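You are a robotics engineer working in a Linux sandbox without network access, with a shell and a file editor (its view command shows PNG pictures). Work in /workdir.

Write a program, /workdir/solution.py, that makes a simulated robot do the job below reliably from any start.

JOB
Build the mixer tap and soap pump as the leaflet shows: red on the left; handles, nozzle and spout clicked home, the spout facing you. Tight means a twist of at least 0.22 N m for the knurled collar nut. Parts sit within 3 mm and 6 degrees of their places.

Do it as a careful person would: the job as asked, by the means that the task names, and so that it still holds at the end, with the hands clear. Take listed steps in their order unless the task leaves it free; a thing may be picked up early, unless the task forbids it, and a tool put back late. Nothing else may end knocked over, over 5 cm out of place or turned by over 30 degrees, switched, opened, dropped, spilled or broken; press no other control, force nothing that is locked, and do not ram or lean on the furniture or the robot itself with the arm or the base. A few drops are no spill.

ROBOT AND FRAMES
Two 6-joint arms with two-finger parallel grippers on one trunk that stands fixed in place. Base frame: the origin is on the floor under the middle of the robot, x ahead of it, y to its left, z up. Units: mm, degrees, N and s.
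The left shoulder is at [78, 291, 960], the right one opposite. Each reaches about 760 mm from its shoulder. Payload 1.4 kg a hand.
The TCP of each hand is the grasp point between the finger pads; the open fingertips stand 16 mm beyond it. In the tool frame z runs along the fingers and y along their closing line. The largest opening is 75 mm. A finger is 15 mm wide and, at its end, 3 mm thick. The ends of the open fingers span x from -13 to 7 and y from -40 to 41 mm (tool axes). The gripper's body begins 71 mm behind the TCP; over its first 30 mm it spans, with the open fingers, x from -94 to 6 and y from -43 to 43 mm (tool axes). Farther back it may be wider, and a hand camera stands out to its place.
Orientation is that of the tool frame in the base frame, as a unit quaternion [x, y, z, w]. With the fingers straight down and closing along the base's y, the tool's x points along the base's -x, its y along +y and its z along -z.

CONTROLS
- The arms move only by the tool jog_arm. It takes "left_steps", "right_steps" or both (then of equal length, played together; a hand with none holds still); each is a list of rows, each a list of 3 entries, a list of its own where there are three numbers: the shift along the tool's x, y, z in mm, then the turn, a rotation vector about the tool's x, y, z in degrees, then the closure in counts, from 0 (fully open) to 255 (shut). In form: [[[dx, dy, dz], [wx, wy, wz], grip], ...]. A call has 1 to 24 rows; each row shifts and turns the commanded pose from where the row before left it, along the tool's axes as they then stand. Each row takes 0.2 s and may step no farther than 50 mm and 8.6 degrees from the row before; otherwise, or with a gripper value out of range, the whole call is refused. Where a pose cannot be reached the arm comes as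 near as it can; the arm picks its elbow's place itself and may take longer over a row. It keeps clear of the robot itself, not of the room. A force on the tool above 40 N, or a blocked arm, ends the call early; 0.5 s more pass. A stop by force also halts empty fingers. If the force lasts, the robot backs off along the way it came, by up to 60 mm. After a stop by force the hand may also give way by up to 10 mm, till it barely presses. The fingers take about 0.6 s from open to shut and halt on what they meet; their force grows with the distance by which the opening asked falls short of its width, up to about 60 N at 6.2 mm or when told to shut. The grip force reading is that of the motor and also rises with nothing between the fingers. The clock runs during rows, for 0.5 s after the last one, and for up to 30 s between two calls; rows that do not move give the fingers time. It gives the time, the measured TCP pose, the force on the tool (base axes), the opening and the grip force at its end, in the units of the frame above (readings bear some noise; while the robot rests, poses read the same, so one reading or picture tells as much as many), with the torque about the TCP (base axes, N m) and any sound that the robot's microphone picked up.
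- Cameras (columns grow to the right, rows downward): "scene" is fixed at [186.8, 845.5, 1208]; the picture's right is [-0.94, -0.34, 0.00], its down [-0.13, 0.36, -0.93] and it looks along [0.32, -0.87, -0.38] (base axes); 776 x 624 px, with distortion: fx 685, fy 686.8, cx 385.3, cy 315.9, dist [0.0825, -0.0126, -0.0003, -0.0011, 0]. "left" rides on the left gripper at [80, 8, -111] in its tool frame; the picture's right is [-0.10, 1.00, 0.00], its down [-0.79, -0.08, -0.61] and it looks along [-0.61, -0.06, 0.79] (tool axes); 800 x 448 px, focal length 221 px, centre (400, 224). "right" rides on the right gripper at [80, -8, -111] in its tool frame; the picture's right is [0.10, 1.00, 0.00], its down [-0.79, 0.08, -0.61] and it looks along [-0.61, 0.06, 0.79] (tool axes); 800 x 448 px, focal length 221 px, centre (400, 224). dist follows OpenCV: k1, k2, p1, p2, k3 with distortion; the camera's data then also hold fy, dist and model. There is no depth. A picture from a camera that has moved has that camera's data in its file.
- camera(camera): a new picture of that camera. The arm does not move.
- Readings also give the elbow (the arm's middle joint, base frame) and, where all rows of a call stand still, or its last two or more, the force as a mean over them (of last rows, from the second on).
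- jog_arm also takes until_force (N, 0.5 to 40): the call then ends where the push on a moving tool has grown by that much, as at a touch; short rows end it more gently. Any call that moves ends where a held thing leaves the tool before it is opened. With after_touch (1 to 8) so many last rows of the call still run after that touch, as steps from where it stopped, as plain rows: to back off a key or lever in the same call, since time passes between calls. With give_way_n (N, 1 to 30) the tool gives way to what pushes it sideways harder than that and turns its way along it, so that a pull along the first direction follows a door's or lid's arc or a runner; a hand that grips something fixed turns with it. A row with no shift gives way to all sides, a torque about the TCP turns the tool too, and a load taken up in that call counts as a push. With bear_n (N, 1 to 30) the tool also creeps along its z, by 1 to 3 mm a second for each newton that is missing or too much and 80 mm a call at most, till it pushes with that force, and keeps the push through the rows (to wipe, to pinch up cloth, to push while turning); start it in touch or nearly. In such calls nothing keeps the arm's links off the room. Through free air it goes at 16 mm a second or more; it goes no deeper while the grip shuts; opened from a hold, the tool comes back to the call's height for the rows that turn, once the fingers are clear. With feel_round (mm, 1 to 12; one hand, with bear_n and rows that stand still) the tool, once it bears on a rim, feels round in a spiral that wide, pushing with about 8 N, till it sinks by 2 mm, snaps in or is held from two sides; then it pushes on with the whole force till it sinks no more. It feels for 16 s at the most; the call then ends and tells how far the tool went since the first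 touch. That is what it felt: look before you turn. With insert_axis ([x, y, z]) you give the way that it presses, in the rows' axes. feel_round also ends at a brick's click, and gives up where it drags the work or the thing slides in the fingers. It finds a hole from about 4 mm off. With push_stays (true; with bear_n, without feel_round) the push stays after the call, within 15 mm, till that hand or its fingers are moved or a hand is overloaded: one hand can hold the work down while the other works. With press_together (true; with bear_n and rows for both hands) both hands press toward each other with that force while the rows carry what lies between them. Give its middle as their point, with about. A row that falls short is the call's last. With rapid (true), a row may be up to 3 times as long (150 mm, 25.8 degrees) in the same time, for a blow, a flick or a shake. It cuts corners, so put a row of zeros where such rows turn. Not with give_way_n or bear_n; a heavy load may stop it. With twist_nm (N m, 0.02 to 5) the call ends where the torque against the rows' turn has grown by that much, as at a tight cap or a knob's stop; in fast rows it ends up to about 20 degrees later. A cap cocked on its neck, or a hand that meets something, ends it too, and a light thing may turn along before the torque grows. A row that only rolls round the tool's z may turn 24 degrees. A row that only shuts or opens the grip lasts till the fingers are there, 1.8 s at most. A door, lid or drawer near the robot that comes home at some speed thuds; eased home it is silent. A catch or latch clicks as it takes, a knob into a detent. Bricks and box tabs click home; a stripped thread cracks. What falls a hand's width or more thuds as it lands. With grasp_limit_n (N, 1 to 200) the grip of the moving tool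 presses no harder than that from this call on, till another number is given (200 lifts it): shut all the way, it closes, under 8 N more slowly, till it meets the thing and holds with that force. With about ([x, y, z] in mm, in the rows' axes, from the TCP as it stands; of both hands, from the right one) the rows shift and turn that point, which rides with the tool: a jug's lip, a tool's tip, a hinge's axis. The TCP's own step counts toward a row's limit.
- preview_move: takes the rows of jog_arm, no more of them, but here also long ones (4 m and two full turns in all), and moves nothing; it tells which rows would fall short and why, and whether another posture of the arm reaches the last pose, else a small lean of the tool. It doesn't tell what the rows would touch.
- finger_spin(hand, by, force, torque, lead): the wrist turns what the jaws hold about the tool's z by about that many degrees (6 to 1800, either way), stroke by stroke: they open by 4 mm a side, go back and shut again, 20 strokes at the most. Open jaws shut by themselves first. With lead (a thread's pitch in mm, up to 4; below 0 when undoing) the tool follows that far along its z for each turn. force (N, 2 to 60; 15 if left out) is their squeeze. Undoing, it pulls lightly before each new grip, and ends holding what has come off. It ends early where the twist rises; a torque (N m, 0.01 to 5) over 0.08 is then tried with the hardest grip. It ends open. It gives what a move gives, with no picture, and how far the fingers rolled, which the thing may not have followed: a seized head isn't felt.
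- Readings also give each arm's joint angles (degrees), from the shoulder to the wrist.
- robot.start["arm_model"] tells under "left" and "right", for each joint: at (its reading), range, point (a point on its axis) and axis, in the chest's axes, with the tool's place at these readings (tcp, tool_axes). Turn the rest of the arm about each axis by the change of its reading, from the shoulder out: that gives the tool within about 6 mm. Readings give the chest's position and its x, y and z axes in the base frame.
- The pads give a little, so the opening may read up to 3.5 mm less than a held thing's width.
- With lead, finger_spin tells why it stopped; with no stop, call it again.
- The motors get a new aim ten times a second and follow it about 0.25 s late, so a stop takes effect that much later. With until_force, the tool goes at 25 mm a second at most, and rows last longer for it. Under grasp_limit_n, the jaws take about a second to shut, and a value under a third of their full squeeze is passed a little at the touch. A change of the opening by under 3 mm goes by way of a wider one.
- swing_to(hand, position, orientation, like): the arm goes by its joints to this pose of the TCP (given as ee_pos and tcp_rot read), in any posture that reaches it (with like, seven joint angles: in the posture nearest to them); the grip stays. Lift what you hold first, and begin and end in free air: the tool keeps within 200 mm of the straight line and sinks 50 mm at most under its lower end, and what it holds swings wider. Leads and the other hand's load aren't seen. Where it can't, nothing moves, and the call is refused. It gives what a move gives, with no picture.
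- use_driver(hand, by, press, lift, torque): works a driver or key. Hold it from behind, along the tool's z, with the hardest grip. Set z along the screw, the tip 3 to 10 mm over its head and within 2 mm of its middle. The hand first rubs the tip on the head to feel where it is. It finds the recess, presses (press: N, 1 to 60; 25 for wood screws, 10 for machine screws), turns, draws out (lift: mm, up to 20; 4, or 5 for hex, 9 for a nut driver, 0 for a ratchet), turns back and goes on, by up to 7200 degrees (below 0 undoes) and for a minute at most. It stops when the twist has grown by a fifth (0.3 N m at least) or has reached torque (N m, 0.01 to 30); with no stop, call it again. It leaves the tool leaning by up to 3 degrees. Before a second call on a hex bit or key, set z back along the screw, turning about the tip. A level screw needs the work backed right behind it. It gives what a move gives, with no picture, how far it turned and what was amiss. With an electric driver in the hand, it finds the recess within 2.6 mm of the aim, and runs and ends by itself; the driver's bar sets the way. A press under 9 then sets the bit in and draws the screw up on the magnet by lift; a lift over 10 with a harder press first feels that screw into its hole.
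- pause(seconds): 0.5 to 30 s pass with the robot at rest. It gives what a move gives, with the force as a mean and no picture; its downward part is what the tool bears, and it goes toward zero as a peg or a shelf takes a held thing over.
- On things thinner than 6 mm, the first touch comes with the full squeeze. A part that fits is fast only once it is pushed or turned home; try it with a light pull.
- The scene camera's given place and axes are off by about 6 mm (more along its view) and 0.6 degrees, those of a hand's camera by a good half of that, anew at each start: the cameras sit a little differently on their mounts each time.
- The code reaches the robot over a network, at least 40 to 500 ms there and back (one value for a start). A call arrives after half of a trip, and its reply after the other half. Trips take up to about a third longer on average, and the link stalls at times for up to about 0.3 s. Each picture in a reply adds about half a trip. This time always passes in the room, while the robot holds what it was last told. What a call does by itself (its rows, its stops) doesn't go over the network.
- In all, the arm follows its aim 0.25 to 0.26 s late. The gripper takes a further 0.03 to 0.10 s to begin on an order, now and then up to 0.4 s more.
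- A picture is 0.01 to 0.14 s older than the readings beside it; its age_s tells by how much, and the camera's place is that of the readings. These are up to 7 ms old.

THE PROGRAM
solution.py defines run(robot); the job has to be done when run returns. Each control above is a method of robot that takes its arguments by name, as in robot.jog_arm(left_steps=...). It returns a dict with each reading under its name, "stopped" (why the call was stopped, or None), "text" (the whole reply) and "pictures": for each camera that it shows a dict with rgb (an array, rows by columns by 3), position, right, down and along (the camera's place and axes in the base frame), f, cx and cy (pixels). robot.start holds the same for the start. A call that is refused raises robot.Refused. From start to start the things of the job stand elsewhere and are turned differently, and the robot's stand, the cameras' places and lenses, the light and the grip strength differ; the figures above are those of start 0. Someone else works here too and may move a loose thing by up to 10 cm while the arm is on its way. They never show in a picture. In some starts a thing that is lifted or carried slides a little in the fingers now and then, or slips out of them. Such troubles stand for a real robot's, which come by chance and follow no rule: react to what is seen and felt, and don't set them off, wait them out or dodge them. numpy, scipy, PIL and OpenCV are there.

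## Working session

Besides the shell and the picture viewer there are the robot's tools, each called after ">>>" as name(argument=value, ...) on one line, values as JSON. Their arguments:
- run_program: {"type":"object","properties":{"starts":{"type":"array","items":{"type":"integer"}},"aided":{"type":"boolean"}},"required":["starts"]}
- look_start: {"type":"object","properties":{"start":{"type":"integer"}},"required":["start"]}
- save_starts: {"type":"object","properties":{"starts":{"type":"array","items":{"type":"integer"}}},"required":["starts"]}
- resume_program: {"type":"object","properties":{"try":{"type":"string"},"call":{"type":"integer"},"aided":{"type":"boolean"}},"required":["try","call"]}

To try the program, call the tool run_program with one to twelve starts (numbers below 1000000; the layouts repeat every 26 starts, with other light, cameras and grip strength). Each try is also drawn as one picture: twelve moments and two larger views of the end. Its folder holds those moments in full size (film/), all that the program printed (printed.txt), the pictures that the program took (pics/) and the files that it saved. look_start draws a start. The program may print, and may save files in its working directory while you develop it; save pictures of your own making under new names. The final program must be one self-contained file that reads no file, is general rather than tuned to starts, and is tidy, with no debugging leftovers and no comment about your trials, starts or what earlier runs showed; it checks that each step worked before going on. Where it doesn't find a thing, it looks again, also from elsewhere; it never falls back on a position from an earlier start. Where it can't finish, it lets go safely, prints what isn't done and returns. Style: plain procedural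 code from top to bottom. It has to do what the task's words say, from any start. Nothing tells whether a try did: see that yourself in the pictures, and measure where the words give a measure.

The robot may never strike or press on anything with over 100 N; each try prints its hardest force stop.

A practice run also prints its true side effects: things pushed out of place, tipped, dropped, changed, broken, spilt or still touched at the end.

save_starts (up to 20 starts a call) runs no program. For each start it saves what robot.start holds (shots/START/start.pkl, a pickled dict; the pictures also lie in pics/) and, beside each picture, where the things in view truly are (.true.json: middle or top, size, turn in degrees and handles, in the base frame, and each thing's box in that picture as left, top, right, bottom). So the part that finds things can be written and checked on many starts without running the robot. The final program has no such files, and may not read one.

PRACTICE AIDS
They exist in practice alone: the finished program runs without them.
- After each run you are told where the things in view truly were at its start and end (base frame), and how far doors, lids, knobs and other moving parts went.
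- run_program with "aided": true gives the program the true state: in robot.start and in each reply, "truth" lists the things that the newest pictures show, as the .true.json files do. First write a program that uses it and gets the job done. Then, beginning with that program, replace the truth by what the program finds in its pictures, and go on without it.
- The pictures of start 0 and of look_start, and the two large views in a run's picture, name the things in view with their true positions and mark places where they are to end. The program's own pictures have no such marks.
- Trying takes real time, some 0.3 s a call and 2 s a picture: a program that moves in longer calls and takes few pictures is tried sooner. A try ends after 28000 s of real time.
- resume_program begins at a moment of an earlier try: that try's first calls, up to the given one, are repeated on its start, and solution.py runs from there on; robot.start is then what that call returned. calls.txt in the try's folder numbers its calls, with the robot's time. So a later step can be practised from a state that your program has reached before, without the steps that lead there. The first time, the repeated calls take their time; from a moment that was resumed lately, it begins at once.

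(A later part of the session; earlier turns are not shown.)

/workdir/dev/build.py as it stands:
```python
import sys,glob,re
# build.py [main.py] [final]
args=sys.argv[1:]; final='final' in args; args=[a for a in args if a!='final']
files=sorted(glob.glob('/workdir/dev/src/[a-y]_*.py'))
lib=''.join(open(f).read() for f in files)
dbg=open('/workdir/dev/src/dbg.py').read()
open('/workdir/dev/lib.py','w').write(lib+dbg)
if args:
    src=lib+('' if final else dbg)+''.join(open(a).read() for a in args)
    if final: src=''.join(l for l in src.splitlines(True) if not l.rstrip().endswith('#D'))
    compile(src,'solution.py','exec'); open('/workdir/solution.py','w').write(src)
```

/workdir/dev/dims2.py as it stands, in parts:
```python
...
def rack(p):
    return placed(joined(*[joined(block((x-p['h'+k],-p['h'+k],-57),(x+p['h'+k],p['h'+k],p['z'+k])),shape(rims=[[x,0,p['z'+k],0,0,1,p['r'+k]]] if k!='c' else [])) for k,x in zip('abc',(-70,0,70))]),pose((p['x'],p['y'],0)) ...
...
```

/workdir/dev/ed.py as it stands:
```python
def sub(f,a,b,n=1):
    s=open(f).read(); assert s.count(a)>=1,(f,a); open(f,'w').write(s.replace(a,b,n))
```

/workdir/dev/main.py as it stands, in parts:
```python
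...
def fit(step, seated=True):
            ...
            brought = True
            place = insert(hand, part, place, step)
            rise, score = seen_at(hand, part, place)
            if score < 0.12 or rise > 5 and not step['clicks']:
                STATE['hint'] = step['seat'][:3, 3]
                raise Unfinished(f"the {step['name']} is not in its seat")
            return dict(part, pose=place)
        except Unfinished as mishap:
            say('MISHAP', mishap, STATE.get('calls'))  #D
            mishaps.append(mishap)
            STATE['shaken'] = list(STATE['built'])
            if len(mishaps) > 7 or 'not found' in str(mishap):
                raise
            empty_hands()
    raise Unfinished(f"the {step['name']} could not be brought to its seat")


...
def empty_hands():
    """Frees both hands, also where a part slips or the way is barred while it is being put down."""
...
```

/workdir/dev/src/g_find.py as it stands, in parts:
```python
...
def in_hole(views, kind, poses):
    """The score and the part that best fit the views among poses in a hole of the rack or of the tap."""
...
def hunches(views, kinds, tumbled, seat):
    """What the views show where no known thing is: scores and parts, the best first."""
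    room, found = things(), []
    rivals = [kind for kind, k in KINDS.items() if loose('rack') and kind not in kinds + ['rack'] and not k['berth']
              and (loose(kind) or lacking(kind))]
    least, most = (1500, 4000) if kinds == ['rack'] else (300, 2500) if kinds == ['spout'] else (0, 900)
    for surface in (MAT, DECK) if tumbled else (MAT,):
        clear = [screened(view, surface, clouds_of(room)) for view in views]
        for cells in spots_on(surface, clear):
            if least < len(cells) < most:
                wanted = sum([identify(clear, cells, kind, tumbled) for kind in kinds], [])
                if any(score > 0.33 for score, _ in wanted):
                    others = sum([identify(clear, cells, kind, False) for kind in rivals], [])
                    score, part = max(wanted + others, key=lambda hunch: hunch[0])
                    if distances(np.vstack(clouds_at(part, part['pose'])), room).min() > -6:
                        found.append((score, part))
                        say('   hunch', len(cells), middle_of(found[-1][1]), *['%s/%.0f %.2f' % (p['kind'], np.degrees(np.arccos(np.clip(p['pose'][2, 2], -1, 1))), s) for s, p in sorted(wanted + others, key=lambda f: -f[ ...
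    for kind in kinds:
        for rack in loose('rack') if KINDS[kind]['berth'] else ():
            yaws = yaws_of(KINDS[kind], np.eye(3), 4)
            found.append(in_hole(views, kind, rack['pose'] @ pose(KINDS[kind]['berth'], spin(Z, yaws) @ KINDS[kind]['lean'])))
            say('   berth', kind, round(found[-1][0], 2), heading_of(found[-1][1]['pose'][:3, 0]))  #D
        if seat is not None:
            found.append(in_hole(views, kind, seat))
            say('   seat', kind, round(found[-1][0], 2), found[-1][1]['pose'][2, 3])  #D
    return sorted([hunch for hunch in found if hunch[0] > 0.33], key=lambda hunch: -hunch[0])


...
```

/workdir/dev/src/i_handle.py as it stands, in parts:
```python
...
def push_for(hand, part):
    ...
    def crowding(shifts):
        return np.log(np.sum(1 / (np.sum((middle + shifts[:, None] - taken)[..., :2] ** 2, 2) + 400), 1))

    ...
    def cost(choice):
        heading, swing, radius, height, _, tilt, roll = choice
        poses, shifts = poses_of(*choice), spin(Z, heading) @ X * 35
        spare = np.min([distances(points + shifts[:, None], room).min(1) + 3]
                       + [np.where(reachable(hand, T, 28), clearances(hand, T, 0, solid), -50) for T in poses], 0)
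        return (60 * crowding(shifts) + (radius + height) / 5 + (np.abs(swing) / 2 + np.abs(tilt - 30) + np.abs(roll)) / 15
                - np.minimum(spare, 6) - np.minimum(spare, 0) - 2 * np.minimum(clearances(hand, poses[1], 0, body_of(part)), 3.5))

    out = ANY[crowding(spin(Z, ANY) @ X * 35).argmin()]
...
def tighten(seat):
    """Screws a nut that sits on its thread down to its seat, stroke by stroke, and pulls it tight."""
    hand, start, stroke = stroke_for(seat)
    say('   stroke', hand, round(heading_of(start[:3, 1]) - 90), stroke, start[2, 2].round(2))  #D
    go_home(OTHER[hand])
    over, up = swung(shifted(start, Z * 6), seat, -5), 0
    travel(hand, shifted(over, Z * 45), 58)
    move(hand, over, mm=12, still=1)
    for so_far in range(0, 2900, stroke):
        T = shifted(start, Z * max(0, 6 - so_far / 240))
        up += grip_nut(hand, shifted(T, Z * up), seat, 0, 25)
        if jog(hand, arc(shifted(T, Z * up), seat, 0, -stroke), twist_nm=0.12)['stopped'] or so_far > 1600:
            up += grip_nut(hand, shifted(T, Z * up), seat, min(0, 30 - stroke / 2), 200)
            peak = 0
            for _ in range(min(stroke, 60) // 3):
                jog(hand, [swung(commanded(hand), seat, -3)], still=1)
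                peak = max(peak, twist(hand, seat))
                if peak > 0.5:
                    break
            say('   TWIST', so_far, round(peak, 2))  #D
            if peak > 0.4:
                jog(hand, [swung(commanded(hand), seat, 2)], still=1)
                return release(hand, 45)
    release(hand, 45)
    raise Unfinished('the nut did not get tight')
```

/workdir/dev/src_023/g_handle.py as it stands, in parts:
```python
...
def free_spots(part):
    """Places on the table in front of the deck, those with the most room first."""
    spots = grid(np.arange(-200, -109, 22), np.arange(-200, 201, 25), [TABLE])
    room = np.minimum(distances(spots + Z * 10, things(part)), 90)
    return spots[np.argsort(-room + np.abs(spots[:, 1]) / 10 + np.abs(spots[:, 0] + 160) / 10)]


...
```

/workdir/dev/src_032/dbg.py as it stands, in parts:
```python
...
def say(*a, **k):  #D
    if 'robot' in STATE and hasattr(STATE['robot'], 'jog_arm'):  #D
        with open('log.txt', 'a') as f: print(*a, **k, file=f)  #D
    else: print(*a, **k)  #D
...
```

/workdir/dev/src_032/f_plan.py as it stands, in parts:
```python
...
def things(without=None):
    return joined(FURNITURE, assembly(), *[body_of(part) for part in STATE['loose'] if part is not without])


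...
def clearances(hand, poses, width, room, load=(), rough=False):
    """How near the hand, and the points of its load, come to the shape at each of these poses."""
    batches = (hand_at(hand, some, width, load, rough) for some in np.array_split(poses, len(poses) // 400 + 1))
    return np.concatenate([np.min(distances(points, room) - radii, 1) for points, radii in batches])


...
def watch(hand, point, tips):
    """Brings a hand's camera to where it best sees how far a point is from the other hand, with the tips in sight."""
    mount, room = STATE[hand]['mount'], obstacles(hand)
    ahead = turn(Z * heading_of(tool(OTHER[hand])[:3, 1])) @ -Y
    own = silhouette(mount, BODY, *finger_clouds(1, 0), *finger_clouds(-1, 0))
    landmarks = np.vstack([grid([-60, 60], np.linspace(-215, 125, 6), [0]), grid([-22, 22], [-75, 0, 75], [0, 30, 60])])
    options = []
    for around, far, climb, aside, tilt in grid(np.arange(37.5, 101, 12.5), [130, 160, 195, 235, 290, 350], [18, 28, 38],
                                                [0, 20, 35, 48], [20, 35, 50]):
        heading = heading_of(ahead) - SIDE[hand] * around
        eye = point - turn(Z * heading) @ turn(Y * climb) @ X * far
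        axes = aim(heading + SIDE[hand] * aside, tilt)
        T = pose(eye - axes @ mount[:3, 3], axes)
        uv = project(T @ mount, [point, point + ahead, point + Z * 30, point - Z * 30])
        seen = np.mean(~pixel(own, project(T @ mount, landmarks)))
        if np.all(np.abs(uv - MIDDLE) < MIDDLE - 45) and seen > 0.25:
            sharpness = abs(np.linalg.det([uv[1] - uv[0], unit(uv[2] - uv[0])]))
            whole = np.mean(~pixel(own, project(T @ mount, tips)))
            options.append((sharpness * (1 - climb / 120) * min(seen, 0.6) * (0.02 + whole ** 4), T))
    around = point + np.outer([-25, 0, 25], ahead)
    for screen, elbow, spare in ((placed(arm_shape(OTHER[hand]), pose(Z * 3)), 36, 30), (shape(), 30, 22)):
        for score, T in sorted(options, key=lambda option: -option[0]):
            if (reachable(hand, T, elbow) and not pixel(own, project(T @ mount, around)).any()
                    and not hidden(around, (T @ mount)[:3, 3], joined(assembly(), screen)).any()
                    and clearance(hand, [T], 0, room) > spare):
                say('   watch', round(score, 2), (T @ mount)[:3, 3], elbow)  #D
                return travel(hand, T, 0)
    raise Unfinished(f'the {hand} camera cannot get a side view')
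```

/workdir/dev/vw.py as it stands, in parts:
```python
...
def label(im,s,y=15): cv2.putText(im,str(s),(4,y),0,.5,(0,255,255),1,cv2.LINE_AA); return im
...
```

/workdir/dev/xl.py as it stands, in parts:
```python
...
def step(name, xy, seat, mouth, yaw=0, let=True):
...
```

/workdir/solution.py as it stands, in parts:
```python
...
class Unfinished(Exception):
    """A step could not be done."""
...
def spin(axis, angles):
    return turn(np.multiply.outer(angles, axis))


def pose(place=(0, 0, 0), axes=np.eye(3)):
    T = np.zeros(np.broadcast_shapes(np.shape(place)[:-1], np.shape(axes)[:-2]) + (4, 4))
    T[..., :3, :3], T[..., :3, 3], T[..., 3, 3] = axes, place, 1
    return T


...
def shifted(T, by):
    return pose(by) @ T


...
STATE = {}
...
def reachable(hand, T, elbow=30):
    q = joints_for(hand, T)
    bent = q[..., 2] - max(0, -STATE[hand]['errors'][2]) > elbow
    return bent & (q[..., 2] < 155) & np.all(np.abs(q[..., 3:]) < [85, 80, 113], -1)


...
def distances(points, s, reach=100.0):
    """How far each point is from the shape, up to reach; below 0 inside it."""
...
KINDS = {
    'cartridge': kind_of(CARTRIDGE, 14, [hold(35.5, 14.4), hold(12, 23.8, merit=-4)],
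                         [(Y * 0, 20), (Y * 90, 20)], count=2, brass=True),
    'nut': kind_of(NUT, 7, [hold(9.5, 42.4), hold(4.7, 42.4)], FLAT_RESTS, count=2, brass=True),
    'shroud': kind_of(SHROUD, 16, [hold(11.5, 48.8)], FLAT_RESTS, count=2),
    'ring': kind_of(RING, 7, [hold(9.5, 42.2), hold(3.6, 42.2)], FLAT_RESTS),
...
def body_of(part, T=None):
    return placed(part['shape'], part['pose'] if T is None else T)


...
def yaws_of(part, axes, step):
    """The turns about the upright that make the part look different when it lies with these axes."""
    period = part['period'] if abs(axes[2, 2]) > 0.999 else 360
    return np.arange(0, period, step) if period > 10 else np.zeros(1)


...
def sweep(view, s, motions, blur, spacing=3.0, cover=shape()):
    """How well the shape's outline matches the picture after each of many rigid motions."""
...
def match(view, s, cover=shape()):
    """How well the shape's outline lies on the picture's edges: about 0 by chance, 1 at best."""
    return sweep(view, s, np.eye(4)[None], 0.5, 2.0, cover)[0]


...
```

```bash
cd /workdir/dev; export OMP_NUM_THREADS=1; python3 build.py main.py final; cp /workdir/solution.py final_033.py; wc /workdir/solution.py; python3 -m pyflakes /workdir/solution.py 2>&1 | head; grep -nE "RESUME|ONLY|say\(|mark\(|dump\(|tell\(|note\(|keep\(|#D|pickle|open\(|truth|'tag'" /workdir/solution.py; awk 'length>125{print FILENAME": "FNR": "length}' /workdir/solution.py; python3 - <<'E'
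import ast,builtins,symtable,re
src=open('/workdir/solution.py').read(); t=ast.parse(src)
g={}; exec(compile(src,'s','exec'),g)
def walk(s):
    for y in s.get_symbols():
        if y.is_global() and y.is_referenced() and y.get_name() not in g and not hasattr(builtins,y.get_name()): print('UNDEF',s.get_name(),y.get_name())
    for c in s.get_children(): walk(c)
walk(symtable.symtable(src,'s','exec'))
for n in g:
    if not n.startswith('__') and len(re.findall(r'\b%s\b'%n,src))<2: print('UNUSED',n)
for f in ast.walk(t):
    if isinstance(f,ast.FunctionDef):
        st={n.id for n in ast.walk(f) if isinstance(n,ast.Name) and isinstance(n.ctx,ast.Store)}|{a.arg for a in f.args.args}
        ld={n.id for n in ast.walk(f) if isinstance(n,ast.Name) and isinstance(n.ctx,ast.Load)}
        if st-ld-{'_'}: print('UNUSED local',f.name,st-ld-{'_'})
E
sed -n 1,420p /workdir/solution.py
```

```text
  2060  13394 102580 /workdir/solution.py
python3.13: No module named pyflakes
/workdir/solution.py: 1169: 126
/workdir/solution.py: 1210: 132
/workdir/solution.py: 1385: 128
/workdir/solution.py: 1664: 130
/workdir/solution.py: 1734: 129
/workdir/solution.py: 1736: 130
/workdir/solution.py: 1765: 132
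/workdir/solution.py: 1813: 129
/workdir/solution.py: 1868: 126
UNDEF top x
UNDEF top angle
UNDEF top a
UNDEF top skew
UNDEF top ahead
UNDEF top y
UNUSED local watch {'score'}
"""Builds the mixer tap and the soap pump.

All places are in the tap's frame: the origin is on the deck under the spout socket, x points away
from the robot, y to the left and z up. Units are mm, degrees and N. Poses are 4 x 4 matrices.
"""
import re

import cv2
import numpy as np
from scipy import ndimage
from scipy.optimize import differential_evolution, least_squares
from scipy.spatial.transform import Rotation


class Unfinished(Exception):
    """A step could not be done."""


# ---------------------------------------------------------------- poses

X, Y, Z = np.eye(3)
DOWN = np.diag([-1.0, 1.0, -1.0])


def unit(v):
    return v / np.maximum(np.linalg.norm(v, axis=-1, keepdims=True), 1e-9)


def turn(vector):
    return Rotation.from_rotvec(vector, degrees=True).as_matrix()


def turn_of(T):
    return Rotation.from_matrix(T[:3, :3]).as_rotvec(degrees=True)


def spin(axis, angles):
    return turn(np.multiply.outer(angles, axis))


def pose(place=(0, 0, 0), axes=np.eye(3)):
    T = np.zeros(np.broadcast_shapes(np.shape(place)[:-1], np.shape(axes)[:-2]) + (4, 4))
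    T[..., :3, :3], T[..., :3, 3], T[..., 3, 3] = axes, place, 1
    return T


def inv(T):
    return pose(-T[:3, 3] @ T[:3, :3], T[:3, :3].T)


def apply(T, points):
    return np.asarray(points, float) @ T[:3, :3].T + T[:3, 3]


def apply_each(poses, points):
    return points @ poses[..., :3, :3].swapaxes(-1, -2) + poses[..., None, :3, 3]


def nudge(six):
    """The pose of three turns and three shifts."""
    return pose(six[..., 3:6], turn(six[..., :3]))


def gap(A, B):
    """The three turns and three shifts that lead from A to B, in A's axes."""
    D = inv(A) @ B
    return np.r_[turn_of(D), D[:3, 3]]


def shifted(T, by):
    return pose(by) @ T


def swung(T, point, angle):
    """T turned about the upright line through a point."""
    return pose(point, turn(Z * angle)) @ pose(-np.asarray(point, float)) @ T


def aim(heading, tilt):
    """Tool axes with a level closing line and the fingers tilted from straight down toward a heading."""
    return spin(Z, heading) @ spin(-Y, tilt) @ DOWN


def heading_of(v):
    return np.degrees(np.arctan2(v[..., 1], v[..., 0]))


def wrap(angle, period=360):
    return (angle + period / 2) % period - period / 2


def grid(*axes):
    return np.stack(np.meshgrid(*axes, indexing='ij'), -1).reshape(-1, len(axes)).astype(float)


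# ---------------------------------------------------------------- the arms' geometry

SIDE = {'left': 1, 'right': -1}
OTHER = {'left': 'right', 'right': 'left'}
UPPER_ARM, FOREARM, WRIST, TOOL = 264.0, np.array([245.0, 0, 60]), 74.0, np.array([44.0, 0, 166.3])
STATE = {}


def forward(joints):
    """The tool's pose, seen from the arm's foot, for yaw, three pitches, side bend and roll."""
    A = turn(Z * joints[0])
    place = A @ [20, 0, 0]
    for pitch, link in ((joints[1], Z * UPPER_ARM), (joints[2] - 90, FOREARM), (joints[3] - 90, -Z * WRIST)):
        A = A @ turn(Y * pitch)
        place = place + A @ link
    A = A @ turn(X * joints[4]) @ turn(Z * joints[5])
    return pose(place - A @ TOOL, A @ DOWN)


def inverse(T):
    """The joint angles for tool poses seen from the arm's foot; the elbow is straight where it is too far."""
    wrist = T[..., :3, 3] + T[..., :3, :3] @ (TOOL * [-1, 0, -1])
    yaw = heading_of(wrist)
    A = spin(-Z, yaw) @ T[..., :3, :3] @ DOWN
    pitch, roll = np.arctan2(A[..., 0, 2], A[..., 2, 2]), np.arctan2(A[..., 1, 0], A[..., 1, 1])
    bend = -np.arcsin(np.clip(A[..., 1, 2], -1, 1))
    x = np.hypot(wrist[..., 0], wrist[..., 1]) + WRIST * np.sin(pitch) - 20
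    z = wrist[..., 2] + WRIST * np.cos(pitch)
    a, b = UPPER_ARM, np.linalg.norm(FOREARM)
    elbow = np.arccos(np.clip((x * x + z * z - a * a - b * b) / (2 * a * b), -1, 1))
    shoulder = np.arctan2(x, z) - np.arctan2(b * np.sin(elbow), a + b * np.cos(elbow))
    elbow = elbow + np.arctan2(FOREARM[2], FOREARM[0])
    return np.degrees(np.stack([np.radians(yaw), shoulder, elbow, pitch - shoulder - elbow + np.pi, bend, roll], -1))


def true_pose(hand, joints, errors=None):
    """Where the tool really is in the tap's frame at these joint readings."""
    arm = STATE[hand]
    errors = arm['errors'] if errors is None else errors
    return arm['foot'] @ nudge(errors[6:12]) @ forward(joints + errors[:6]) @ nudge(errors[12:])


def joints_for(hand, T):
    arm = STATE[hand]
    errors = arm['errors']
    return inverse(inv(arm['foot'] @ nudge(errors[6:12])) @ T @ inv(nudge(errors[12:]))) - errors[:6]


def reachable(hand, T, elbow=30):
    q = joints_for(hand, T)
    bent = q[..., 2] - max(0, -STATE[hand]['errors'][2]) > elbow
    return bent & (q[..., 2] < 155) & np.all(np.abs(q[..., 3:]) < [85, 80, 113], -1)


def outward(hand, place):
    """The heading from the arm's foot to a place."""
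    return heading_of(np.asarray(place)[..., :2] - STATE[hand]['foot'][:2, 3])


# ---------------------------------------------------------------- shapes
# A shape holds cones (end, radius, end, radius), rims (middle, axis, radius), straight edges (end, end)
# and boxes (the pose of the middle, with the half sizes in its last row).

def shape(cones=(), rims=(), edges=(), boxes=()):
    kinds = zip(('cones', 'rims', 'edges', 'boxes'), (cones, rims, edges, boxes), ((8,), (7,), (6,), (4, 4)))
    return {name: np.array(rows, float).reshape(-1, *size) for name, rows, size in kinds}


def joined(*shapes):
    return {name: np.concatenate([s[name] for s in (shape(),) + shapes]) for name in shape()}


def placed(s, T):
    cones, rims, edges, boxes = s['cones'], s['rims'], s['edges'], s['boxes'].copy()
    boxes[:, :3] = T[:3, :3] @ boxes[:, :3] + np.outer(T[:3, 3], [0, 0, 0, 1])
    return shape(np.c_[apply(T, cones[:, :3]), cones[:, 3], apply(T, cones[:, 4:7]), cones[:, 7]],
                 np.c_[apply(T, rims[:, :3]), rims[:, 3:6] @ T[:3, :3].T, rims[:, 6]],
                 np.c_[apply(T, edges[:, :3]), apply(T, edges[:, 3:])], boxes)


def turned(profile, rims=()):
    """A round shape about z from the (radius, z) corners of its outline and those of its visible rims."""
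    cones = [[0, 0, z0, r0, 0, 0, z1, r1] for (r0, z0), (r1, z1) in zip(profile, profile[1:]) if z1 > z0]
    return shape(cones, [[0, 0, z, 0, 0, 1, r] for r, z in rims])


def box(low, high):
    T = pose(np.add(low, high) / 2)
    T[3, :3] = np.subtract(high, low) / 2
    return shape(boxes=[T])


def block(low, high):
    """A box whose edges show."""
    corners = grid(*zip(low, high))
    edges = [np.r_[a, b] for i, a in enumerate(corners) for b in corners[:i] if np.sum(a != b) == 1]
    return joined(box(low, high), shape(edges=edges))


def rod(points, radii):
    return shape([np.r_[a, ra, b, rb] for a, ra, b, rb in zip(points, radii, points[1:], radii[1:])])


def pieces(s):
    """Each cone and box of a shape as a shape of its own, with points that span it."""
    angles = np.arange(16)[:, None] * np.pi / 8
    for cone in s['cones']:
        u = unit(np.cross(cone[4:7] - cone[:3], [0.6, 0.7, 0.3]))
        circle = np.cos(angles) * u + np.sin(angles) * unit(np.cross(cone[4:7] - cone[:3], u))
        yield shape(cones=[cone]), np.vstack([cone[:3] + cone[3] * circle, cone[4:7] + cone[7] * circle])
    for T in s['boxes']:
        yield shape(boxes=[T]), apply(T, grid(*[[-1, 1]] * 3) * T[3, :3])


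def clouds_of(s):
    return [cloud for _, cloud in pieces(s)]


def outline(s, eye, spacing):
    """Points on the edges and silhouettes of a shape as seen from eye, and the directions they run in."""
    a, ra, b, rb = s['cones'][:, :3], s['cones'][:, 3:4], s['cones'][:, 4:7], s['cones'][:, 7:]
    axis = unit(b - a)
    along = np.sum((eye - a) * axis, 1, keepdims=True)
    toward = eye - a - along * axis
    slope = (rb - ra) / np.linalg.norm(b - a, axis=1, keepdims=True)
    cosine = (ra + slope * along) / np.maximum(np.linalg.norm(toward, axis=1, keepdims=True), 1e-6)
    seen = np.abs(cosine[:, 0]) < 1
    sideways = np.cross(axis, unit(toward)) * np.sqrt(np.maximum(1 - cosine ** 2, 0))
    edges = [s['edges']]
    for out in (unit(toward) * cosine + sideways, unit(toward) * cosine - sideways):
        edges.append(np.c_[a + ra * out, b + rb * out][seen])
    edges = np.vstack(edges)
    run = edges[:, 3:] - edges[:, :3]
    i, part = spread_over(np.linalg.norm(run, axis=1) / spacing)
    points, directions = edges[i, :3] + part * run[i], unit(run[i])
    i, part = spread_over(2 * np.pi * s['rims'][:, 6] / spacing)
    rims = s['rims'][i]
    u = unit(np.cross(rims[:, 3:6], [0.6, 0.7, 0.3]))
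    v = np.cross(rims[:, 3:6], u)
    cos, sin = np.cos(2 * np.pi * part), np.sin(2 * np.pi * part)
    return (np.vstack([points, rims[:, :3] + rims[:, 6:] * (cos * u + sin * v)]),
            np.vstack([directions, cos * v - sin * u]))


def spread_over(amounts):
    """For so many samples per item: each sample's item and its fraction of the way along it."""
    counts = np.maximum(np.round(amounts), 1).astype(int)
    item = np.repeat(np.arange(len(counts)), counts)
    rank = np.arange(len(item)) - (np.cumsum(counts) - counts)[item]
    return item, ((rank + 0.5) / counts[item])[:, None]


def hidden(points, eye, s, skin=0.35):
    """Which points the shape hides from eye."""
    rays = eye - points
    covered = np.zeros(len(points), bool)
    for T in s['boxes']:
        start, way = apply(inv(T), points), rays @ T[:3, :3] + 1e-9
        u, v = (skin - T[3, :3] - start) / way, (T[3, :3] - skin - start) / way
        covered |= np.minimum(np.maximum(u, v).min(1), 1) > np.maximum(np.minimum(u, v).max(1), 0)
    for cone in s['cones']:
        length = np.linalg.norm(cone[4:7] - cone[:3])
        axis, slope = (cone[4:7] - cone[:3]) / length, (cone[7] - cone[3]) / length
        start = points - cone[:3]
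        height, climb = start @ axis, rays @ axis + 1e-9
        trim = min(skin, length / 3)
        u, v = (trim - height) / climb, (length - trim - height) / climb
        first, last = np.maximum(np.minimum(u, v), 0), np.minimum(np.maximum(u, v), 1)
        radius, growth = cone[3] - skin + slope * height, slope * climb
        qa = np.sum(rays * rays, 1) - climb ** 2 - growth ** 2
        qb = np.sum(start * rays, 1) - height * climb - radius * growth
        qc = np.sum(start * start, 1) - height ** 2 - radius ** 2
        t = np.array([first, last, np.clip(-qb / np.maximum(qa, 1e-9), first, last)])
        covered |= (last > first) & ((qa * t * t + 2 * qb * t + qc).min(0) < 0)
    return covered


def distances(points, s, reach=100.0):
    """How far each point is from the shape, up to reach; below 0 inside it."""
    layout, points = points.shape[:-1], points.reshape(-1, 3)
    nearest, squares = np.full(len(points), reach), np.einsum('ij,ij->i', points, points)

    def around(middle, size):
        return np.flatnonzero(squares - 2 * points @ middle < (size + reach) ** 2 - middle @ middle)

    for T in s['boxes']:
        near = around(T[:3, 3], np.linalg.norm(T[3, :3]))
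        out = np.abs(apply(inv(T), points[near])) - T[3, :3]
        found = np.linalg.norm(np.maximum(out, 0), axis=1) + np.minimum(out.max(1), 0)
        nearest[near] = np.minimum(nearest[near], found)
    for cone in s['cones']:
        length = np.linalg.norm(cone[4:7] - cone[:3])
        near = around((cone[:3] + cone[4:7]) / 2, np.hypot(length / 2, max(cone[3], cone[7])))
        if len(near):
            start = points[near] - cone[:3]
            height = start @ (cone[4:7] - cone[:3]) / length
            radius = cone[3] + (cone[7] - cone[3]) * np.clip(height / length, 0, 1)
            side = np.sqrt(np.maximum(np.sum(start * start, 1) - height ** 2, 0)) - radius
            end = np.maximum(-height, height - length)
            found = np.hypot(np.maximum(side, 0), np.maximum(end, 0)) + np.minimum(np.maximum(side, end), 0)
            nearest[near] = np.minimum(nearest[near], found)
    return nearest.reshape(layout)


TABLE = -65.0
VALVE = turned([(28.1, 0), (28.1, 1.5), (24.5, 1.5), (24.5, 50), (16.2, 50), (16.2, 61.4)],
               [(28.1, 1), (24.5, 50), (16.2, 61.4), (12.2, 61.4)])
TAP = joined(block((-60, -215, -25), (60, 125, 0)), placed(VALVE, pose((0, 75, 0))), placed(VALVE, pose((0, -75, 0))),
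             turned([(21, 10), (21, 62.2)], [(21, 62.2), (13.55, 62.2)]),
             shape(rims=[[0, -170, 0, 0, 0, 1, 12.1]]), box((-11, -75, 14), (11, 75, 36)))

# The left hand's visible finger edges in the tool's frame, when shut: finger, least opening, two ends.
FINGER_EDGES = np.array([
    [-1, 0, 6.3, -2.2, 15.2, 7.1, -6.6, -12.7], [-1, 0, 7.1, -6.6, -12.7, 6.4, -24.6, -53.4],
    [-1, 0, 6.4, -24.6, -53.4, 4.5, -25.8, -60.1], [-1, 0, 4.5, -25.8, -60.1, 5.0, -4.9, -60.5],
    [-1, 10, 5.6, 0.7, 15.7, 5.5, -3.7, -53.6], [-1, 15, -6.8, 0.3, 15.5, -44.0, -1.9, -23.9],
    [-1, 60, 4.5, -25.8, -60.1, -45.6, -23.6, -61.2], [-1, 60, 5.0, -4.9, -60.5, -16.0, -5.4, -60.1],
    [-1, 0, 6.3, -2.2, 15.2, 5.6, 0.7, 15.7], [1, 0, 6.3, 2.3, 15.2, 5.6, -0.7, 15.7],
    [1, 0, 6.3, 2.3, 15.2, 7.2, 6.7, -12.6], [1, 0, 7.2, 6.7, -12.6, 5.0, 22.1, -44.7],
    [1, 50, 4.6, 23.9, -49.5, 3.3, 24.8, -67.8], [1, 60, 3.3, 24.8, -67.8, -38.3, 25.2, -67.4],
    [1, 15, -6.8, -0.3, 15.5, -45.5, 1.6, -27.8], [1, 50, 5.9, -31.0, -62.3, 6.1, -13.7, -62.5],
    [1, 50, 2.8, -35.4, -66.7, 4.9, -35.0, -72.0]])
BODY = np.vstack([grid([-94, 7], [-46, 46], [-61, -101]), grid([-12], [-34, 34], [-130])])
# Cuts through a finger from its tip to its root: z, far x, thickness.
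FINGER_CUTS = np.array([[16, -7, 2.5], [9, -13, 3.5], [2, -20, 4.6], [-5, -26, 5.7], [-13, -34, 7], [-24, -44, 12],
                        [-35, -55, 17.5], [-47, -67, 23], [-60, -80, 26], [-72, -92, 26]])


def finger_shape(hand, width):
    rows = FINGER_EDGES[FINGER_EDGES[:, 1] <= width]
    ends = rows[:, 2:] + rows[:, :1] * width / 2 * np.r_[Y, Y]
    return shape(edges=ends * np.tile([1, SIDE[hand], 1], 2))


def finger_points(side, width, cuts=FINGER_CUTS, rough=True):
    return np.array([[x, side * (width / 2 + y), z] for z, far, thick in cuts
                     for x in np.linspace(7, far, 4 if rough or z < -30 else (21 - int(far)) // 7) for y in (0, thick)])


def finger_clouds(side, width):
    return [finger_points(side, width, cuts) for cuts in (FINGER_CUTS[:5], FINGER_CUTS[4:])]


def hand_balls(hand, width, rough=False):
    """The fingers, gripper body, wrist and camera as balls in the tool's frame: middles and radii."""
    fingers = np.vstack([finger_points(side, width, rough=rough) for side in (1, -1)])
    if rough:
        fingers = fingers.reshape(2, -1, 4, 2, 3)[:, [0, 2, 4, 5, 6, 7], ::3, 1].reshape(-1, 3)
    body = grid(np.linspace(-89, 1, 5 if rough else 8), np.linspace(-38, 38, 4 if rough else 7), [-77, -95])
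    body = body[(np.abs(body[:, 0] + 44) > 44) | (np.abs(body[:, 1]) > 37)]
    wrist = np.array([[-44, 0, -125], [-44, 0, -165], [-60, 0, -215]])
    camera = np.array([[88, 9 * SIDE[hand], -121], [55, 6 * SIDE[hand], -124], [20, 3 * SIDE[hand], -126]])
    radii = np.r_[np.zeros(len(fingers)), np.full(len(body), 7), 36, 45, 55, 23, 10, 10]
    return np.vstack([fingers, body, wrist, camera]), radii


# ---------------------------------------------------------------- the parts

CARTRIDGE = turned([(11.9, 0), (11.9, 23), (7.2, 23), (7.2, 38), (4.2, 38), (4.2, 51)],
                   [(11.9, 0), (11.9, 4), (11.9, 23), (7.2, 23), (7.2, 30), (7.2, 35.5), (7.2, 37.7), (4.0, 51)])
NUT = turned([(21.2, 0), (21.2, 13.3), (20.3, 14.2)],
             [(16.3, 0), (21.2, 0.3), (21.2, 13.3), (20.3, 14.2), (7.8, 14.2)])
SHROUD = turned([(24.4, 0), (24.4, 18.1), (17.3, 23.5), (8, 25.2)],
                [(22, 0), (24.4, 0), (24.4, 18.1), (17.3, 23.5), (8, 25.2)])
RING = turned([(21.1, 0), (21.1, 11.2), (19.7, 13.1)],
              [(17.6, 0), (21.1, 0), (21.1, 11.2), (19.7, 13.1), (10.6, 13.1)])
BUSH = turned([(12.2, 0), (12.2, 26), (17, 26), (17, 35)], [(10, 0), (12.2, 0.7), (17, 26), (17, 35), (11.1, 35)])
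SPOKE = joined(rod([[x, 0, 16.8] for x in (11.8, 24.1, 27, 30.8, 32.7)], [4.7, 3.8, 6.1, 6.1, 3.3]),
               shape(rims=[[x, 0, 16.8, 1, 0, 0, 6.1] for x in (27, 30.8)]))
HANDLE = joined(turned([(11.8, 0), (11.8, 24.5), (10.4, 27.1)],
                       [(4.8, 0), (11.8, 0), (11.8, 24.5), (10.4, 27.1), (7.7, 27.5)]),
                *[placed(SPOKE, pose(axes=turn(Z * angle))) for angle in (0, 90, 180, 270)])
NOZZLE = joined(turned([(12.5, 0), (12.5, 21.7), (10.7, 24.1)], [(4.8, 0), (12.5, 0), (12.5, 21.7), (10.7, 24.1)]),
                rod([[12.5, 0, 18.4], [47, 0, 18.4], [53, 0, 12.6]], [3, 3, 3]))
FLANGE = turned([(11.5, 0), (11.5, 22.8), (19.9, 22.8), (19.9, 29.4), (14.5, 29.4), (14.5, 44)],
                [(11.5, 0.5), (19.9, 22.8), (19.9, 29.4), (14.5, 31.6), (14.5, 44), (9.8, 44)])
PUMP = turned([(3.6, 0), (3.6, 12), (8, 17), (8, 52.6), (12.6, 52.6), (12.6, 63.4), (6.4, 63.4), (6.4, 67.9),
               (4.2, 67.9), (4.2, 79)], [(12.6, 52.6), (12.6, 63.4), (6.4, 64.5), (6.4, 67.9), (4.2, 79)])
ARCH = [[55.4 * (1 - np.cos(a)), 0, 151 + 55.4 * np.sin(a)] for a in np.radians(np.arange(0, 181, 15))]
SPOUT = joined(turned([(6.6, 2.8), (8.4, 5), (8.4, 45), (12.4, 45), (12.4, 49)],
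                      [(6.6, 2.8), (8.4, 11.1), (8.4, 19), (12.4, 45), (12.4, 49)]),
               rod([[0, 0, 49], *ARCH, [110.8, 0, 140]], [8.9] * 15),
               placed(turned([(10.3, 126), (10.3, 140)], [(10.3, 126), (10.3, 140)]), pose(X * 110.8)))
RACK = joined(block((-98, -28, 8), (-42, 28, 30.8)), block((-28, -28, 8), (28, 28, 61)),
              block((46, -28, 8), (102, 28, 50.6)), box((-102, -32, 0), (106, 32, 8)), box((-15, -56, 0), (15, 56, 4)))

ANY = np.arange(0, 360, 10)


def hold(height, width, sides=ANY, ahead=0, play=18, merit=0, skew=0, depth=0):
    """Where the pads can grip a part: how high, how far ahead of its axis, from which sides and with what play.

    Skew turns the hand off the line to the axis, and depth is how much farther than usual the fingers reach.
    """
    return dict(height=height, width=width, sides=sides, ahead=ahead, play=play, merit=merit, skew=skew, depth=depth)


def kind_of(s, middle, holds, rests, count=1, period=10, brass=False, lift=35, steepest=50, berth=None, lean=0):
    """What is known of a kind of part.

    The first hold is the one that leaves the part free to go into its seat, at a tilt of up to steepest.
    A rest is a way in which it can lie on the table (a turn from upright) and how far it may lean and still
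    fall that way. It looks the same after a turn by period. Its berth is its place in the rack, where it has a lean.
    """
    return dict(shape=s, clouds=clouds_of(s), middle=Z * middle, holds=holds, count=count, period=period, brass=brass,
                rests=[(turn(vector), slack) for vector, slack in rests], lift=lift, steepest=steepest, berth=berth,
                lean=turn(Y * lean))


KNOB_HOLDS = [hold(16.8, 12.2, ANY[::9], ahead, 10, -6 - abs(skew) / 3, skew)
              for ahead, skew in [(28.5, 0)] + [(-28.5, skew) for skew in (0, 15, -15, 30, -30)]]
FLAT_RESTS = [(Y * 0, 40), (Y * 90, 10), (Y * 180, 0)]
KINDS = {
    'cartridge': kind_of(CARTRIDGE, 14, [hold(35.5, 14.4), hold(12, 23.8, merit=-4)],
                         [(Y * 0, 20), (Y * 90, 20)], count=2, brass=True),
    'nut': kind_of(NUT, 7, [hold(9.5, 42.4), hold(4.7, 42.4)], FLAT_RESTS, count=2, brass=True),
    'shroud': kind_of(SHROUD, 16, [hold(11.5, 48.8)], FLAT_RESTS, count=2),
    'ring': kind_of(RING, 7, [hold(9.5, 42.2), hold(3.6, 42.2)], FLAT_RESTS),
    'bush': kind_of(BUSH, 22, [hold(33, 34), hold(10, 24.4, merit=-2)], [(Y * 0, 20), (Y * 80, 30), (Y * 180, 0)]),
    'handle': kind_of(HANDLE, 17, [hold(16.5, 65.4, ANY[::9]), *KNOB_HOLDS],
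                      [(Y * 0, 85), (Y * 180, 0), ((X + Y) * 29, 0), ((X + Y) * 97, 0)], count=2, period=90),
    'nozzle': kind_of(NOZZLE, 13, [hold(12.5, 25), hold(5, 25, merit=-3)],
                      [(Y * 0, 30), ((90, 9, -9), 20), ((-90, 9, 9), 20), (Y * 180, 0)], period=360),
    'flange': kind_of(FLANGE, 26, [hold(39.5, 29), hold(10, 23, merit=-2)],
                      [(Y * 0, 10), (Y * 68.5, 20), (Y * 115, 10), (Y * 180, 0)], steepest=60, berth=(-70, 0, 8)),
```

```bash
cd /workdir/dev; awk 'length>124{print FNR": "$0}' /workdir/solution.py; sed -n 420,860p /workdir/solution.py | grep -nE "#|\"\"\"" | cut -c1-170
```

```text
827:     fingers, body, wrist, stalk, camera = apply(T, [[0, 0, 18], [-44, 0, -65], [-44, 0, -250], [0, 0, -125], [110, 0, -120]])
1169:             found.append(in_hole(views, kind, rack['pose'] @ pose(KINDS[kind]['berth'], spin(Z, yaws) @ KINDS[kind]['lean'])))
1210:     return cells[np.argmax(worth ** 0.5 * ((np.linalg.norm(cells[:, None] - cells, axis=2) < 100) @ worth))] if len(cells) else None
1385:     values = np.minimum(distances(spots + Z * 10, things(part)), 90) - np.abs(spots[:, 1]) / 10 - np.abs(spots[:, 0] + 160) / 10
1398:             yield [[(resting(part, turn(Z * yaw) @ turn(way * lean) @ axes, spot), resting(part, turn(Z * yaw) @ axes, spot))
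1664:                 - np.minimum(spare, 6) - np.minimum(spare, 0) - 2 * np.minimum(clearances(hand, poses[1], 0, body_of(part)), 3.5))
1667:     limits = [(out - 80, out + 80), (-75, 75), (14, 55), (5, points[:, 2].max() - TABLE - 6), (-80, 80), (15, 55), (-30, 30)]
1734:         start = slides[np.argmax(odds + sum(sweep(view, body_of(part, guess), slides, 1, 1.5, cover) for view in views))] @ guess
1736:         options.append((np.dot([1, 0.6], [match(view, body_of(part, found), cover) for view in views]) - 0.002 * abs(yaw), found))
1765:         off = np.max(np.abs([np.hypot(*miss[3:5]) / 0.42, np.hypot(*miss[:2]), miss[5] / 3, miss[2] / 1.5 * (part['period'] > 10)]))
1813:             good = reachable(hand, poses, 34) & reachable(hand, shifted(poses, Z * 50)) & (clearances(hand, poses, 55, room) > 3)
1868:     """A step of the leaflet: the part, its seat, the height at which it meets the tap, and how far over that it is viewed."""
26:    """The pose with these axes at which the part's middle is over a spot and its lowest point is level with it."""
32:    """The turns about the upright that make the part look different when it lies with these axes."""
37:# ---------------------------------------------------------------- pictures
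40:# From red, green and blue to brightness and two colour differences.
61:    """A mask of the clouds' convex outlines, widened by a margin of pixels."""
70:    """A mask of the clouds and of the picture's border."""
75:    """A hand camera's picture with the camera's pose and a mask of the hand."""
88:    """For each pixel, the cosine and sine of twice its edge's normal, times the edge's clearness (up to 127)."""
99:    """The points of a shape's outline that a view shows, with their pixels and the edges' normals there."""
110:    """How well the shape's outline matches the picture after each of many rigid motions."""
126:    """How well the shape's outline lies on the picture's edges: about 0 by chance, 1 at best."""
131:    """Rigid motions from rows of three turns and three shifts in a frame."""
138:    """Offsets and weights of the picture's edges along each normal."""
152:    """Fits a model's pose to the edges in the views.
156:    """
183:# ---------------------------------------------------------------- moving and looking
194:    """Where the tool is now."""
207:    """Poses on the straight way from A to B, at most so far apart."""
214:    """Plays one row for each pose, then some rows that stand still. Gives the last reply."""
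235:    """Goes in straight lines through the targets, slowing down before the last."""
249:    """Comes down to a pose with every joint arriving from the same side, so that friction and play repeat."""
261:# ---------------------------------------------------------------- calibration
263:# How far the six joint readings, the arm's foot and the tool's frame may be off.
281:    """Finds where the hand's camera really sits from the fingers' outline in its pictures."""
299:    """Corrects a view's camera pose by the tap's outline and keeps it as a sighting. Tells if that worked."""
319:    """Fits the errors of the arm's readings to all its sightings of the tap."""
331:    """The tap's pose in a view whose camera pose is in the robot's base frame, or None."""
357:    """Finds the tap, then looks at it from several postures to learn the errors of the arm's readings. Gives the views."""
394:# ---------------------------------------------------------------- keeping clear
396:# The table, the deck's legs and the leaflet on its stand.
405:    """The room that a hand, its camera and its forearm take up now."""
424:    """The hand, the points of its load and the wrist's motor as balls at each of these poses: middles and radii."""
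431:    """How near the hand, and the points of its load, come to the shape at each of these poses."""
```

```bash
cd /workdir/dev; export OMP_NUM_THREADS=1; cat > e2_.py <<'E'
from ed import sub
f='src/g_find.py'
sub(f,"""            yaws = yaws_of(KINDS[kind], np.eye(3), 4)
            found.append(in_hole(views, kind, rack['pose'] @ pose(KINDS[kind]['berth'], spin(Z, yaws) @ KINDS[kind]['lean'])))
""","""            axes = spin(Z, yaws_of(KINDS[kind], np.eye(3), 4)) @ KINDS[kind]['lean']
            found.append(in_hole(views, kind, rack['pose'] @ pose(KINDS[kind]['berth'], axes)))
""")
sub(f,"""    return cells[np.argmax(worth ** 0.5 * ((np.linalg.norm(cells[:, None] - cells, axis=2) < 100) @ worth))] if len(cells) else None
""","""    neighbours = np.linalg.norm(cells[:, None] - cells, axis=2) < 100
    return cells[np.argmax(worth ** 0.5 * (neighbours @ worth))] if len(cells) else None
""")
f='src/h_grips.py'
sub(f,"""    values = np.minimum(distances(spots + Z * 10, things(part)), 90) - np.abs(spots[:, 1]) / 10 - np.abs(spots[:, 0] + 160) / 10
""","""    room = np.minimum(distances(spots + Z * 10, things(part)), 90)
    values = room - np.abs(spots[:, 1]) / 10 - np.abs(spots[:, 0] + 160) / 10
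""")
f='src/i_handle.py'
sub(f,"""        return (60 * crowding(shifts) + (radius + height) / 5 + (np.abs(swing) / 2 + np.abs(tilt - 30) + np.abs(roll)) / 15
                - np.minimum(spare, 6) - np.minimum(spare, 0) - 2 * np.minimum(clearances(hand, poses[1], 0, body_of(part)), 3.5))
""","""        off_part = clearances(hand, poses[1], 0, body_of(part))
        return (60 * crowding(shifts) + (radius + height) / 5 + (np.abs(swing) / 2 + np.abs(tilt - 30) + np.abs(roll)) / 15
                - np.minimum(spare, 6) - np.minimum(spare, 0) - 2 * np.minimum(off_part, 3.5))
""")
sub(f,"""        start = slides[np.argmax(odds + sum(sweep(view, body_of(part, guess), slides, 1, 1.5, cover) for view in views))] @ guess
""","""        scores = sum(sweep(view, body_of(part, guess), slides, 1, 1.5, cover) for view in views)
        start = slides[np.argmax(odds + scores)] @ guess
""")
sub(f,"""        options.append((np.dot([1, 0.6], [match(view, body_of(part, found), cover) for view in views]) - 0.002 * abs(yaw), found))
""","""        score = np.dot([1, 0.6], [match(view, body_of(part, found), cover) for view in views])
        options.append((score - 0.002 * abs(yaw), found))
""")
sub(f,"""        off = np.max(np.abs([np.hypot(*miss[3:5]) / 0.42, np.hypot(*miss[:2]), miss[5] / 3, miss[2] / 1.5 * (part['period'] > 10)]))
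""","""        turned_by = miss[2] * (part['period'] > 10)
        off = np.max(np.abs([np.hypot(*miss[3:5]) / 0.42, np.hypot(*miss[:2]), miss[5] / 3, turned_by / 1.5]))
""")
sub(f,"""            good = reachable(hand, poses, 34) & reachable(hand, shifted(poses, Z * 50)) & (clearances(hand, poses, 55, room) > 3)
            runs = ndimage.label(good)[0]
""","""            in_reach = reachable(hand, poses, 34) & reachable(hand, shifted(poses, Z * 50))
            runs = ndimage.label(in_reach & (clearances(hand, poses, 55, room) > 3))[0]
""")
sub('src/f_plan.py',"for score, T in sorted(options, key=lambda option: -option[0]):\n            if (reachable(hand, T, elbow)","for _, T in sorted(options, key=lambda option: -option[0]):\n            if (reachable(hand, T, elbow)")
sub('src/f_plan.py',"say('   watch', round(score, 2), ","say('   watch', round(_, 2), ")
sub('main.py','"""A step of the leaflet: the part, its seat, the height at which it meets the tap, and how far over that it is viewed."""','"""A step of the leaflet: the part, its seat, the height at which it meets the tap, and the gap kept at first."""')
E
python3 e2_.py; sh mk.sh; (timeout 250 python3 mock.py plain 5 2>&1 | cut -c1-200); python3 s3.py | head -3; python3 build.py main.py final; cp /workdir/solution.py final_033.py; python3 -c "
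import importlib.util
s=importlib.util.spec_from_file_location('s','/workdir/solution.py');m=importlib.util.module_from_spec(s);s.loader.exec_module(m);print('ok')"; sed -n '/^def set_up/,/^$/p' /workdir/solution.py; tail -32 /workdir/solution.py; grep -n "#D" src/[a-y]_*.py main.py | grep -v "say(" | grep -v dbg.py | cut -c1-170
```

```text
===== 5 The mixer tap and the soap pump are built. robot time 1458 calls 551 cpu 48 longest 1.5
   PLAN blue handle left False [ 99. 108. -65.] -> [-195.  -50.  -65.] hold 6 tilt 50 headings [-75, -60] lean 0
      stroke left 37 120 -0.87
      stroke right 87 120 -0.87
   PLAN soap nozzle right False [ -18.34 -428.38  -65.  ] -> [-174.   75.  -65.] hold 0 tilt 30 headings [-17, -250] lean 0
   PLAN red handle left False [169. 267. -65.] -> [-174.   75.  -65.] hold 2 tilt 40 headings [28, -30] lean 0
   STRAIGHTEN 2 1 139.99999999999991 thought 139.99999999999991
   STRAIGHTEN 2 1 47.140948813136276 thought 47.140948813136276
   STRAIGHTEN 2 1 1.4021695256938304e-13 thought 1.4021695256938304e-13
   ! gap CLEAR grasp 1 1.5
916 [ 1.1 -0.2  6.2 -1.7 -0.1 -8.3] [0.43 0.35] [-23.8 -18.6  60.4] [7.5 6.8] pad in part [ -0.2  -0.3 109.4] 3.2
916 [-0.4 -0.2 -2.9 -1.3 -0.1 -5.8] [0.53 0.48] [-24.5 -19.2  54.5] [7.4 6.6] pad in part [  0.1  -0.2 115.4] 2.5
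916 [ 0.  0.  0.  0. -0. -0.] [0.53 0.48] [-24.5 -19.1  54.5] [7.4 6.6] pad in part [  0.   -0.2 115.4] 2.7
ok
def set_up(robot):
    STATE.clear()
    STATE.update(robot=robot, reply=robot.start, built=[], loose=[], sounds=[], hint=np.zeros(3), grips={},
                 unknown=shape(), shaken=[], chance=np.random.default_rng(0))
    for hand, side in SIDE.items():
        stand = pose(np.array(robot.start['chest position']) + [60, 300 * side, 0])
        axes = dict(right=[-0.0973 * side, 0.9952, 0], down=[-0.7871, -0.0771 * side, -0.612],
                    along=[-0.6091, -0.0594 * side, 0.7909], position=[80.28, 7.8 * side, -110.55])
        STATE[hand] = dict(stand=stand, foot=stand, errors=np.zeros(18), sightings=[], grip=0, load=None,
                           given_mount=camera_pose(axes), mount=camera_pose(axes), command=read_pose(robot.start, hand))

                fit(step, seated=False)
            except Unfinished:
                empty_hands()


def run(robot):
    set_up(robot)
    to_do = list(STEPS)
    try:
        get_bearings()
        clear_gap()
        while to_do:
            part = fit(to_do[0])
            if part['kind'] == 'nut':
                part['pose'] = pose(np.r_[part['pose'][:2, 3], NUT_DOWN])
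                persist(tighten, part['pose'][:3, 3])
            STATE['built'].append(part)
            if part['kind'] == 'spout':
                persist(straighten, part)
            to_do.pop(0)
        for part in STATE['shaken']:
            if part['kind'] == 'nozzle':
                persist(straighten, part)
        print('The mixer tap and the soap pump are built.')
    except Exception as problem:
        print(f'Stopped: {problem}. Not done:', ', '.join(step['name'] for step in to_do))
        empty_hands()
    for hand in SIDE:
        try:
            go_home(hand)
        except Unfinished:
            move(hand, shifted(commanded(hand), Z * 60))
src/a_geometry.py:13:import pickle, time, os  #D
src/a_geometry.py:14:np.set_printoptions(precision=2, suppress=True, linewidth=220)  #D
src/d_motion.py:47:        note(hand, options)  #D
src/d_motion.py:79:    keep(view, picture)  #D
src/i_handle.py:240:    mark('touch'); look(hand); tell()  #D
src/i_handle.py:243:    look(hand); tell()  #D
src/i_handle.py:311:    cover, frame = assembly(), pose(apply(T, PAD), turn(Z * (heading_of(T[:3, 1]) - 90)))  #D
src/i_handle.py:313:    STATE.setdefault('fits', []).append(dict(kind=part['kind'], pose=found, views=[(v['call'], v['camera']) for v in views]))  #D
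main.py:108:            mark('straighten%d' % count)  #D
main.py:157:    if RESUME: return resume(STATE['robot'], RESUME)  #D
main.py:161:    STATE['tag'] = 'cal'  #D
main.py:165:    STATE['tag'] = 'survey'  #D
main.py:176:        if STATE['built'] or ONLY: return  #D
main.py:189:        mark('bearings'); to_do = to_do[len(STATE['built']) if RESUME else 0:]  #D
main.py:190:        if ONLY: to_do = [s for s in to_do if s['kind'] in ONLY]  #D
main.py:200:                mark('spout_in')  #D
main.py:202:            mark(to_do[0]['name'].replace(' ', '_'))  #D
main.py:212:    finally:  #D
main.py:213:        dump()  #D
```

```bash
cd /workdir/dev; export OMP_NUM_THREADS=1; cat > e2_.py <<'E'
from ed import sub
sub('src/i_handle.py',"""            if peak > 0.4:
""","""            if peak > 0.4:
                print(f'A collar nut is tight at {peak:.2f} N m.')
""")
sub('main.py',"""                raise
            empty_hands()
    raise Unfinished(f"the {step['name']} could""","""                raise
            print(f'Starting the step over: {mishap}.')
            empty_hands()
    raise Unfinished(f"the {step['name']} could""")
sub('main.py',"""            say('MISHAP', mishap, STATE.get('calls'))  #D
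            empty_hands()
    return action""","""            say('MISHAP', mishap, STATE.get('calls'))  #D
            print(f'Starting the step over: {mishap}.')
            empty_hands()
    return action""")
E
python3 e2_.py; sh mk.sh; (SKIP=4 timeout 250 python3 mock.py plain 2 2>&1 | cut -c1-200 | head -5); python3 build.py main.py final; cp /workdir/solution.py final_033.py; cp -r src src_033; cp main.py main_033.py; python3 -c "
import importlib.util
s=importlib.util.spec_from_file_location('s','/workdir/solution.py');m=importlib.util.module_from_spec(s);s.loader.exec_module(m);print('ok')"; grep -nE "RESUME|ONLY|say\(|mark\(|dump\(|tell\(|note\(|keep\(|#D|pickle|open\(|truth|'tag'|time\.|os\." /workdir/solution.py; grep -n "print(" /workdir/solution.py; sed -n '/^def measure_held/,/^def seen_at/p' /workdir/solution.py
```

```text
===== 2 A collar nut is tight at 0.60 N m.
A collar nut is tight at 0.60 N m.
The mixer tap and the soap pump are built. robot time 1269 calls 453 cpu 57 longest 18.3
      stroke left 37 120 -0.87
      stroke right 87 120 -0.87
ok
1865:                print(f'A collar nut is tight at {peak:.2f} N m.')
1956:            print(f'Starting the step over: {mishap}.')
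2014:            print(f'Starting the step over: {mishap}.')
2061:        print('The mixer tap and the soap pump are built.')
2063:        print(f'Stopped: {problem}. Not done:', ', '.join(step['name'] for step in to_do))
def measure_held(hand, part, count):
    """Finds how the part sits in the fingers, with less trust in small changes the more pictures came before."""
    views = views_of_seat(hand, body_of(part, tool(hand) @ part['held']))
    T = views[0]['camera'] @ inv(STATE[hand]['mount'])
    guess, reach = T @ part['held'], {10: 0, 90: 12, 360: 21}[part['period']]
    found = guess
    for _ in range(4):
        last, found = found, fit_held(views, dict(part, held=inv(T) @ found), T, min(reach, 9) if count > 1 else reach)
        if found[2, 3] > last[2, 3] - 5:
            break
    change, trust = gap(guess, found), 1 / min(count + 1, 3)
    found = guess @ nudge(change * (trust if np.abs(change).max() < 2.5 else 1))
    part['held'] = inv(T) @ found
    return found


def line_up(hand, part, goal, over):
    """Steers the held part from a height over a goal down to it, by what both cameras see. Gives its pose."""
    settle(hand, shifted(goal, Z * over) @ inv(part['held']))
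    for count in range(9):
        check_held(hand, part)
        now = measure_held(hand, part, count)
        goal = swung(goal, goal[:3, 3], gap(goal, now)[2] * (part['kind'] == 'spout'))
        miss = gap(goal, now)
        turned_by = miss[2] * (part['period'] > 10)
        off = np.max(np.abs([np.hypot(*miss[3:5]) / 0.42, np.hypot(*miss[:2]), miss[5] / 3, turned_by / 1.5]))
        if off < (0, 1.1, 1.25, 1.4, 1.5, 1.6, 1.75, 2.5, 5)[count]:
            return now
        if miss[5] < -6:
            move(hand, shifted(commanded(hand), Z * (10 - miss[5])), mm=10, still=2)
            continue
        T = now @ nudge((1 if count < 2 else 0.7) * gap(now, goal)) @ inv(now) @ commanded(hand)
        if np.abs(miss).max() > over + 23 or not reachable(hand, T, 22):
            break
        settle(hand, T)
    raise Unfinished(f"the {part['kind']} sits askew in the fingers")


def insert(hand, part, place, step):
    """Lines the held part up over its seat and puts it in, clicking it home if it clicks. Gives its pose there."""
    goal = pose(np.r_[place[:2, 3], step['mouth'] + 4], place[:3, :3])
    carry(hand, part, shifted(goal, Z * (step['over'] + 10)))
    watch(OTHER[hand], goal[:3, 3] + Z * 10, np.array([cloud.mean(0) for cloud in clouds_at(part, goal)]))
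    for count, offset in enumerate([Z * 0, Z * 0, X * 0.8, -X * 0.8, Y * 0.8, -Y * 0.8]):
        now = line_up(hand, part, shifted(goal, offset), step['over'])
        top, STATE['sounds'] = commanded(hand), []
        left = push_home(hand, now[2, 3] - place[2, 3], step['clicks'])
        check_held(hand, part)
        if clicked() if step['clicks'] else left < min(2.6 + count / 2, 4):
            release(hand)
            return swung(place, place[:3, 3], gap(place, now)[2])
        move(hand, top, mm=6, still=1)
    raise Unfinished(f"the {part['kind']} did not go in")


def seen_at(hand, part, T):
```

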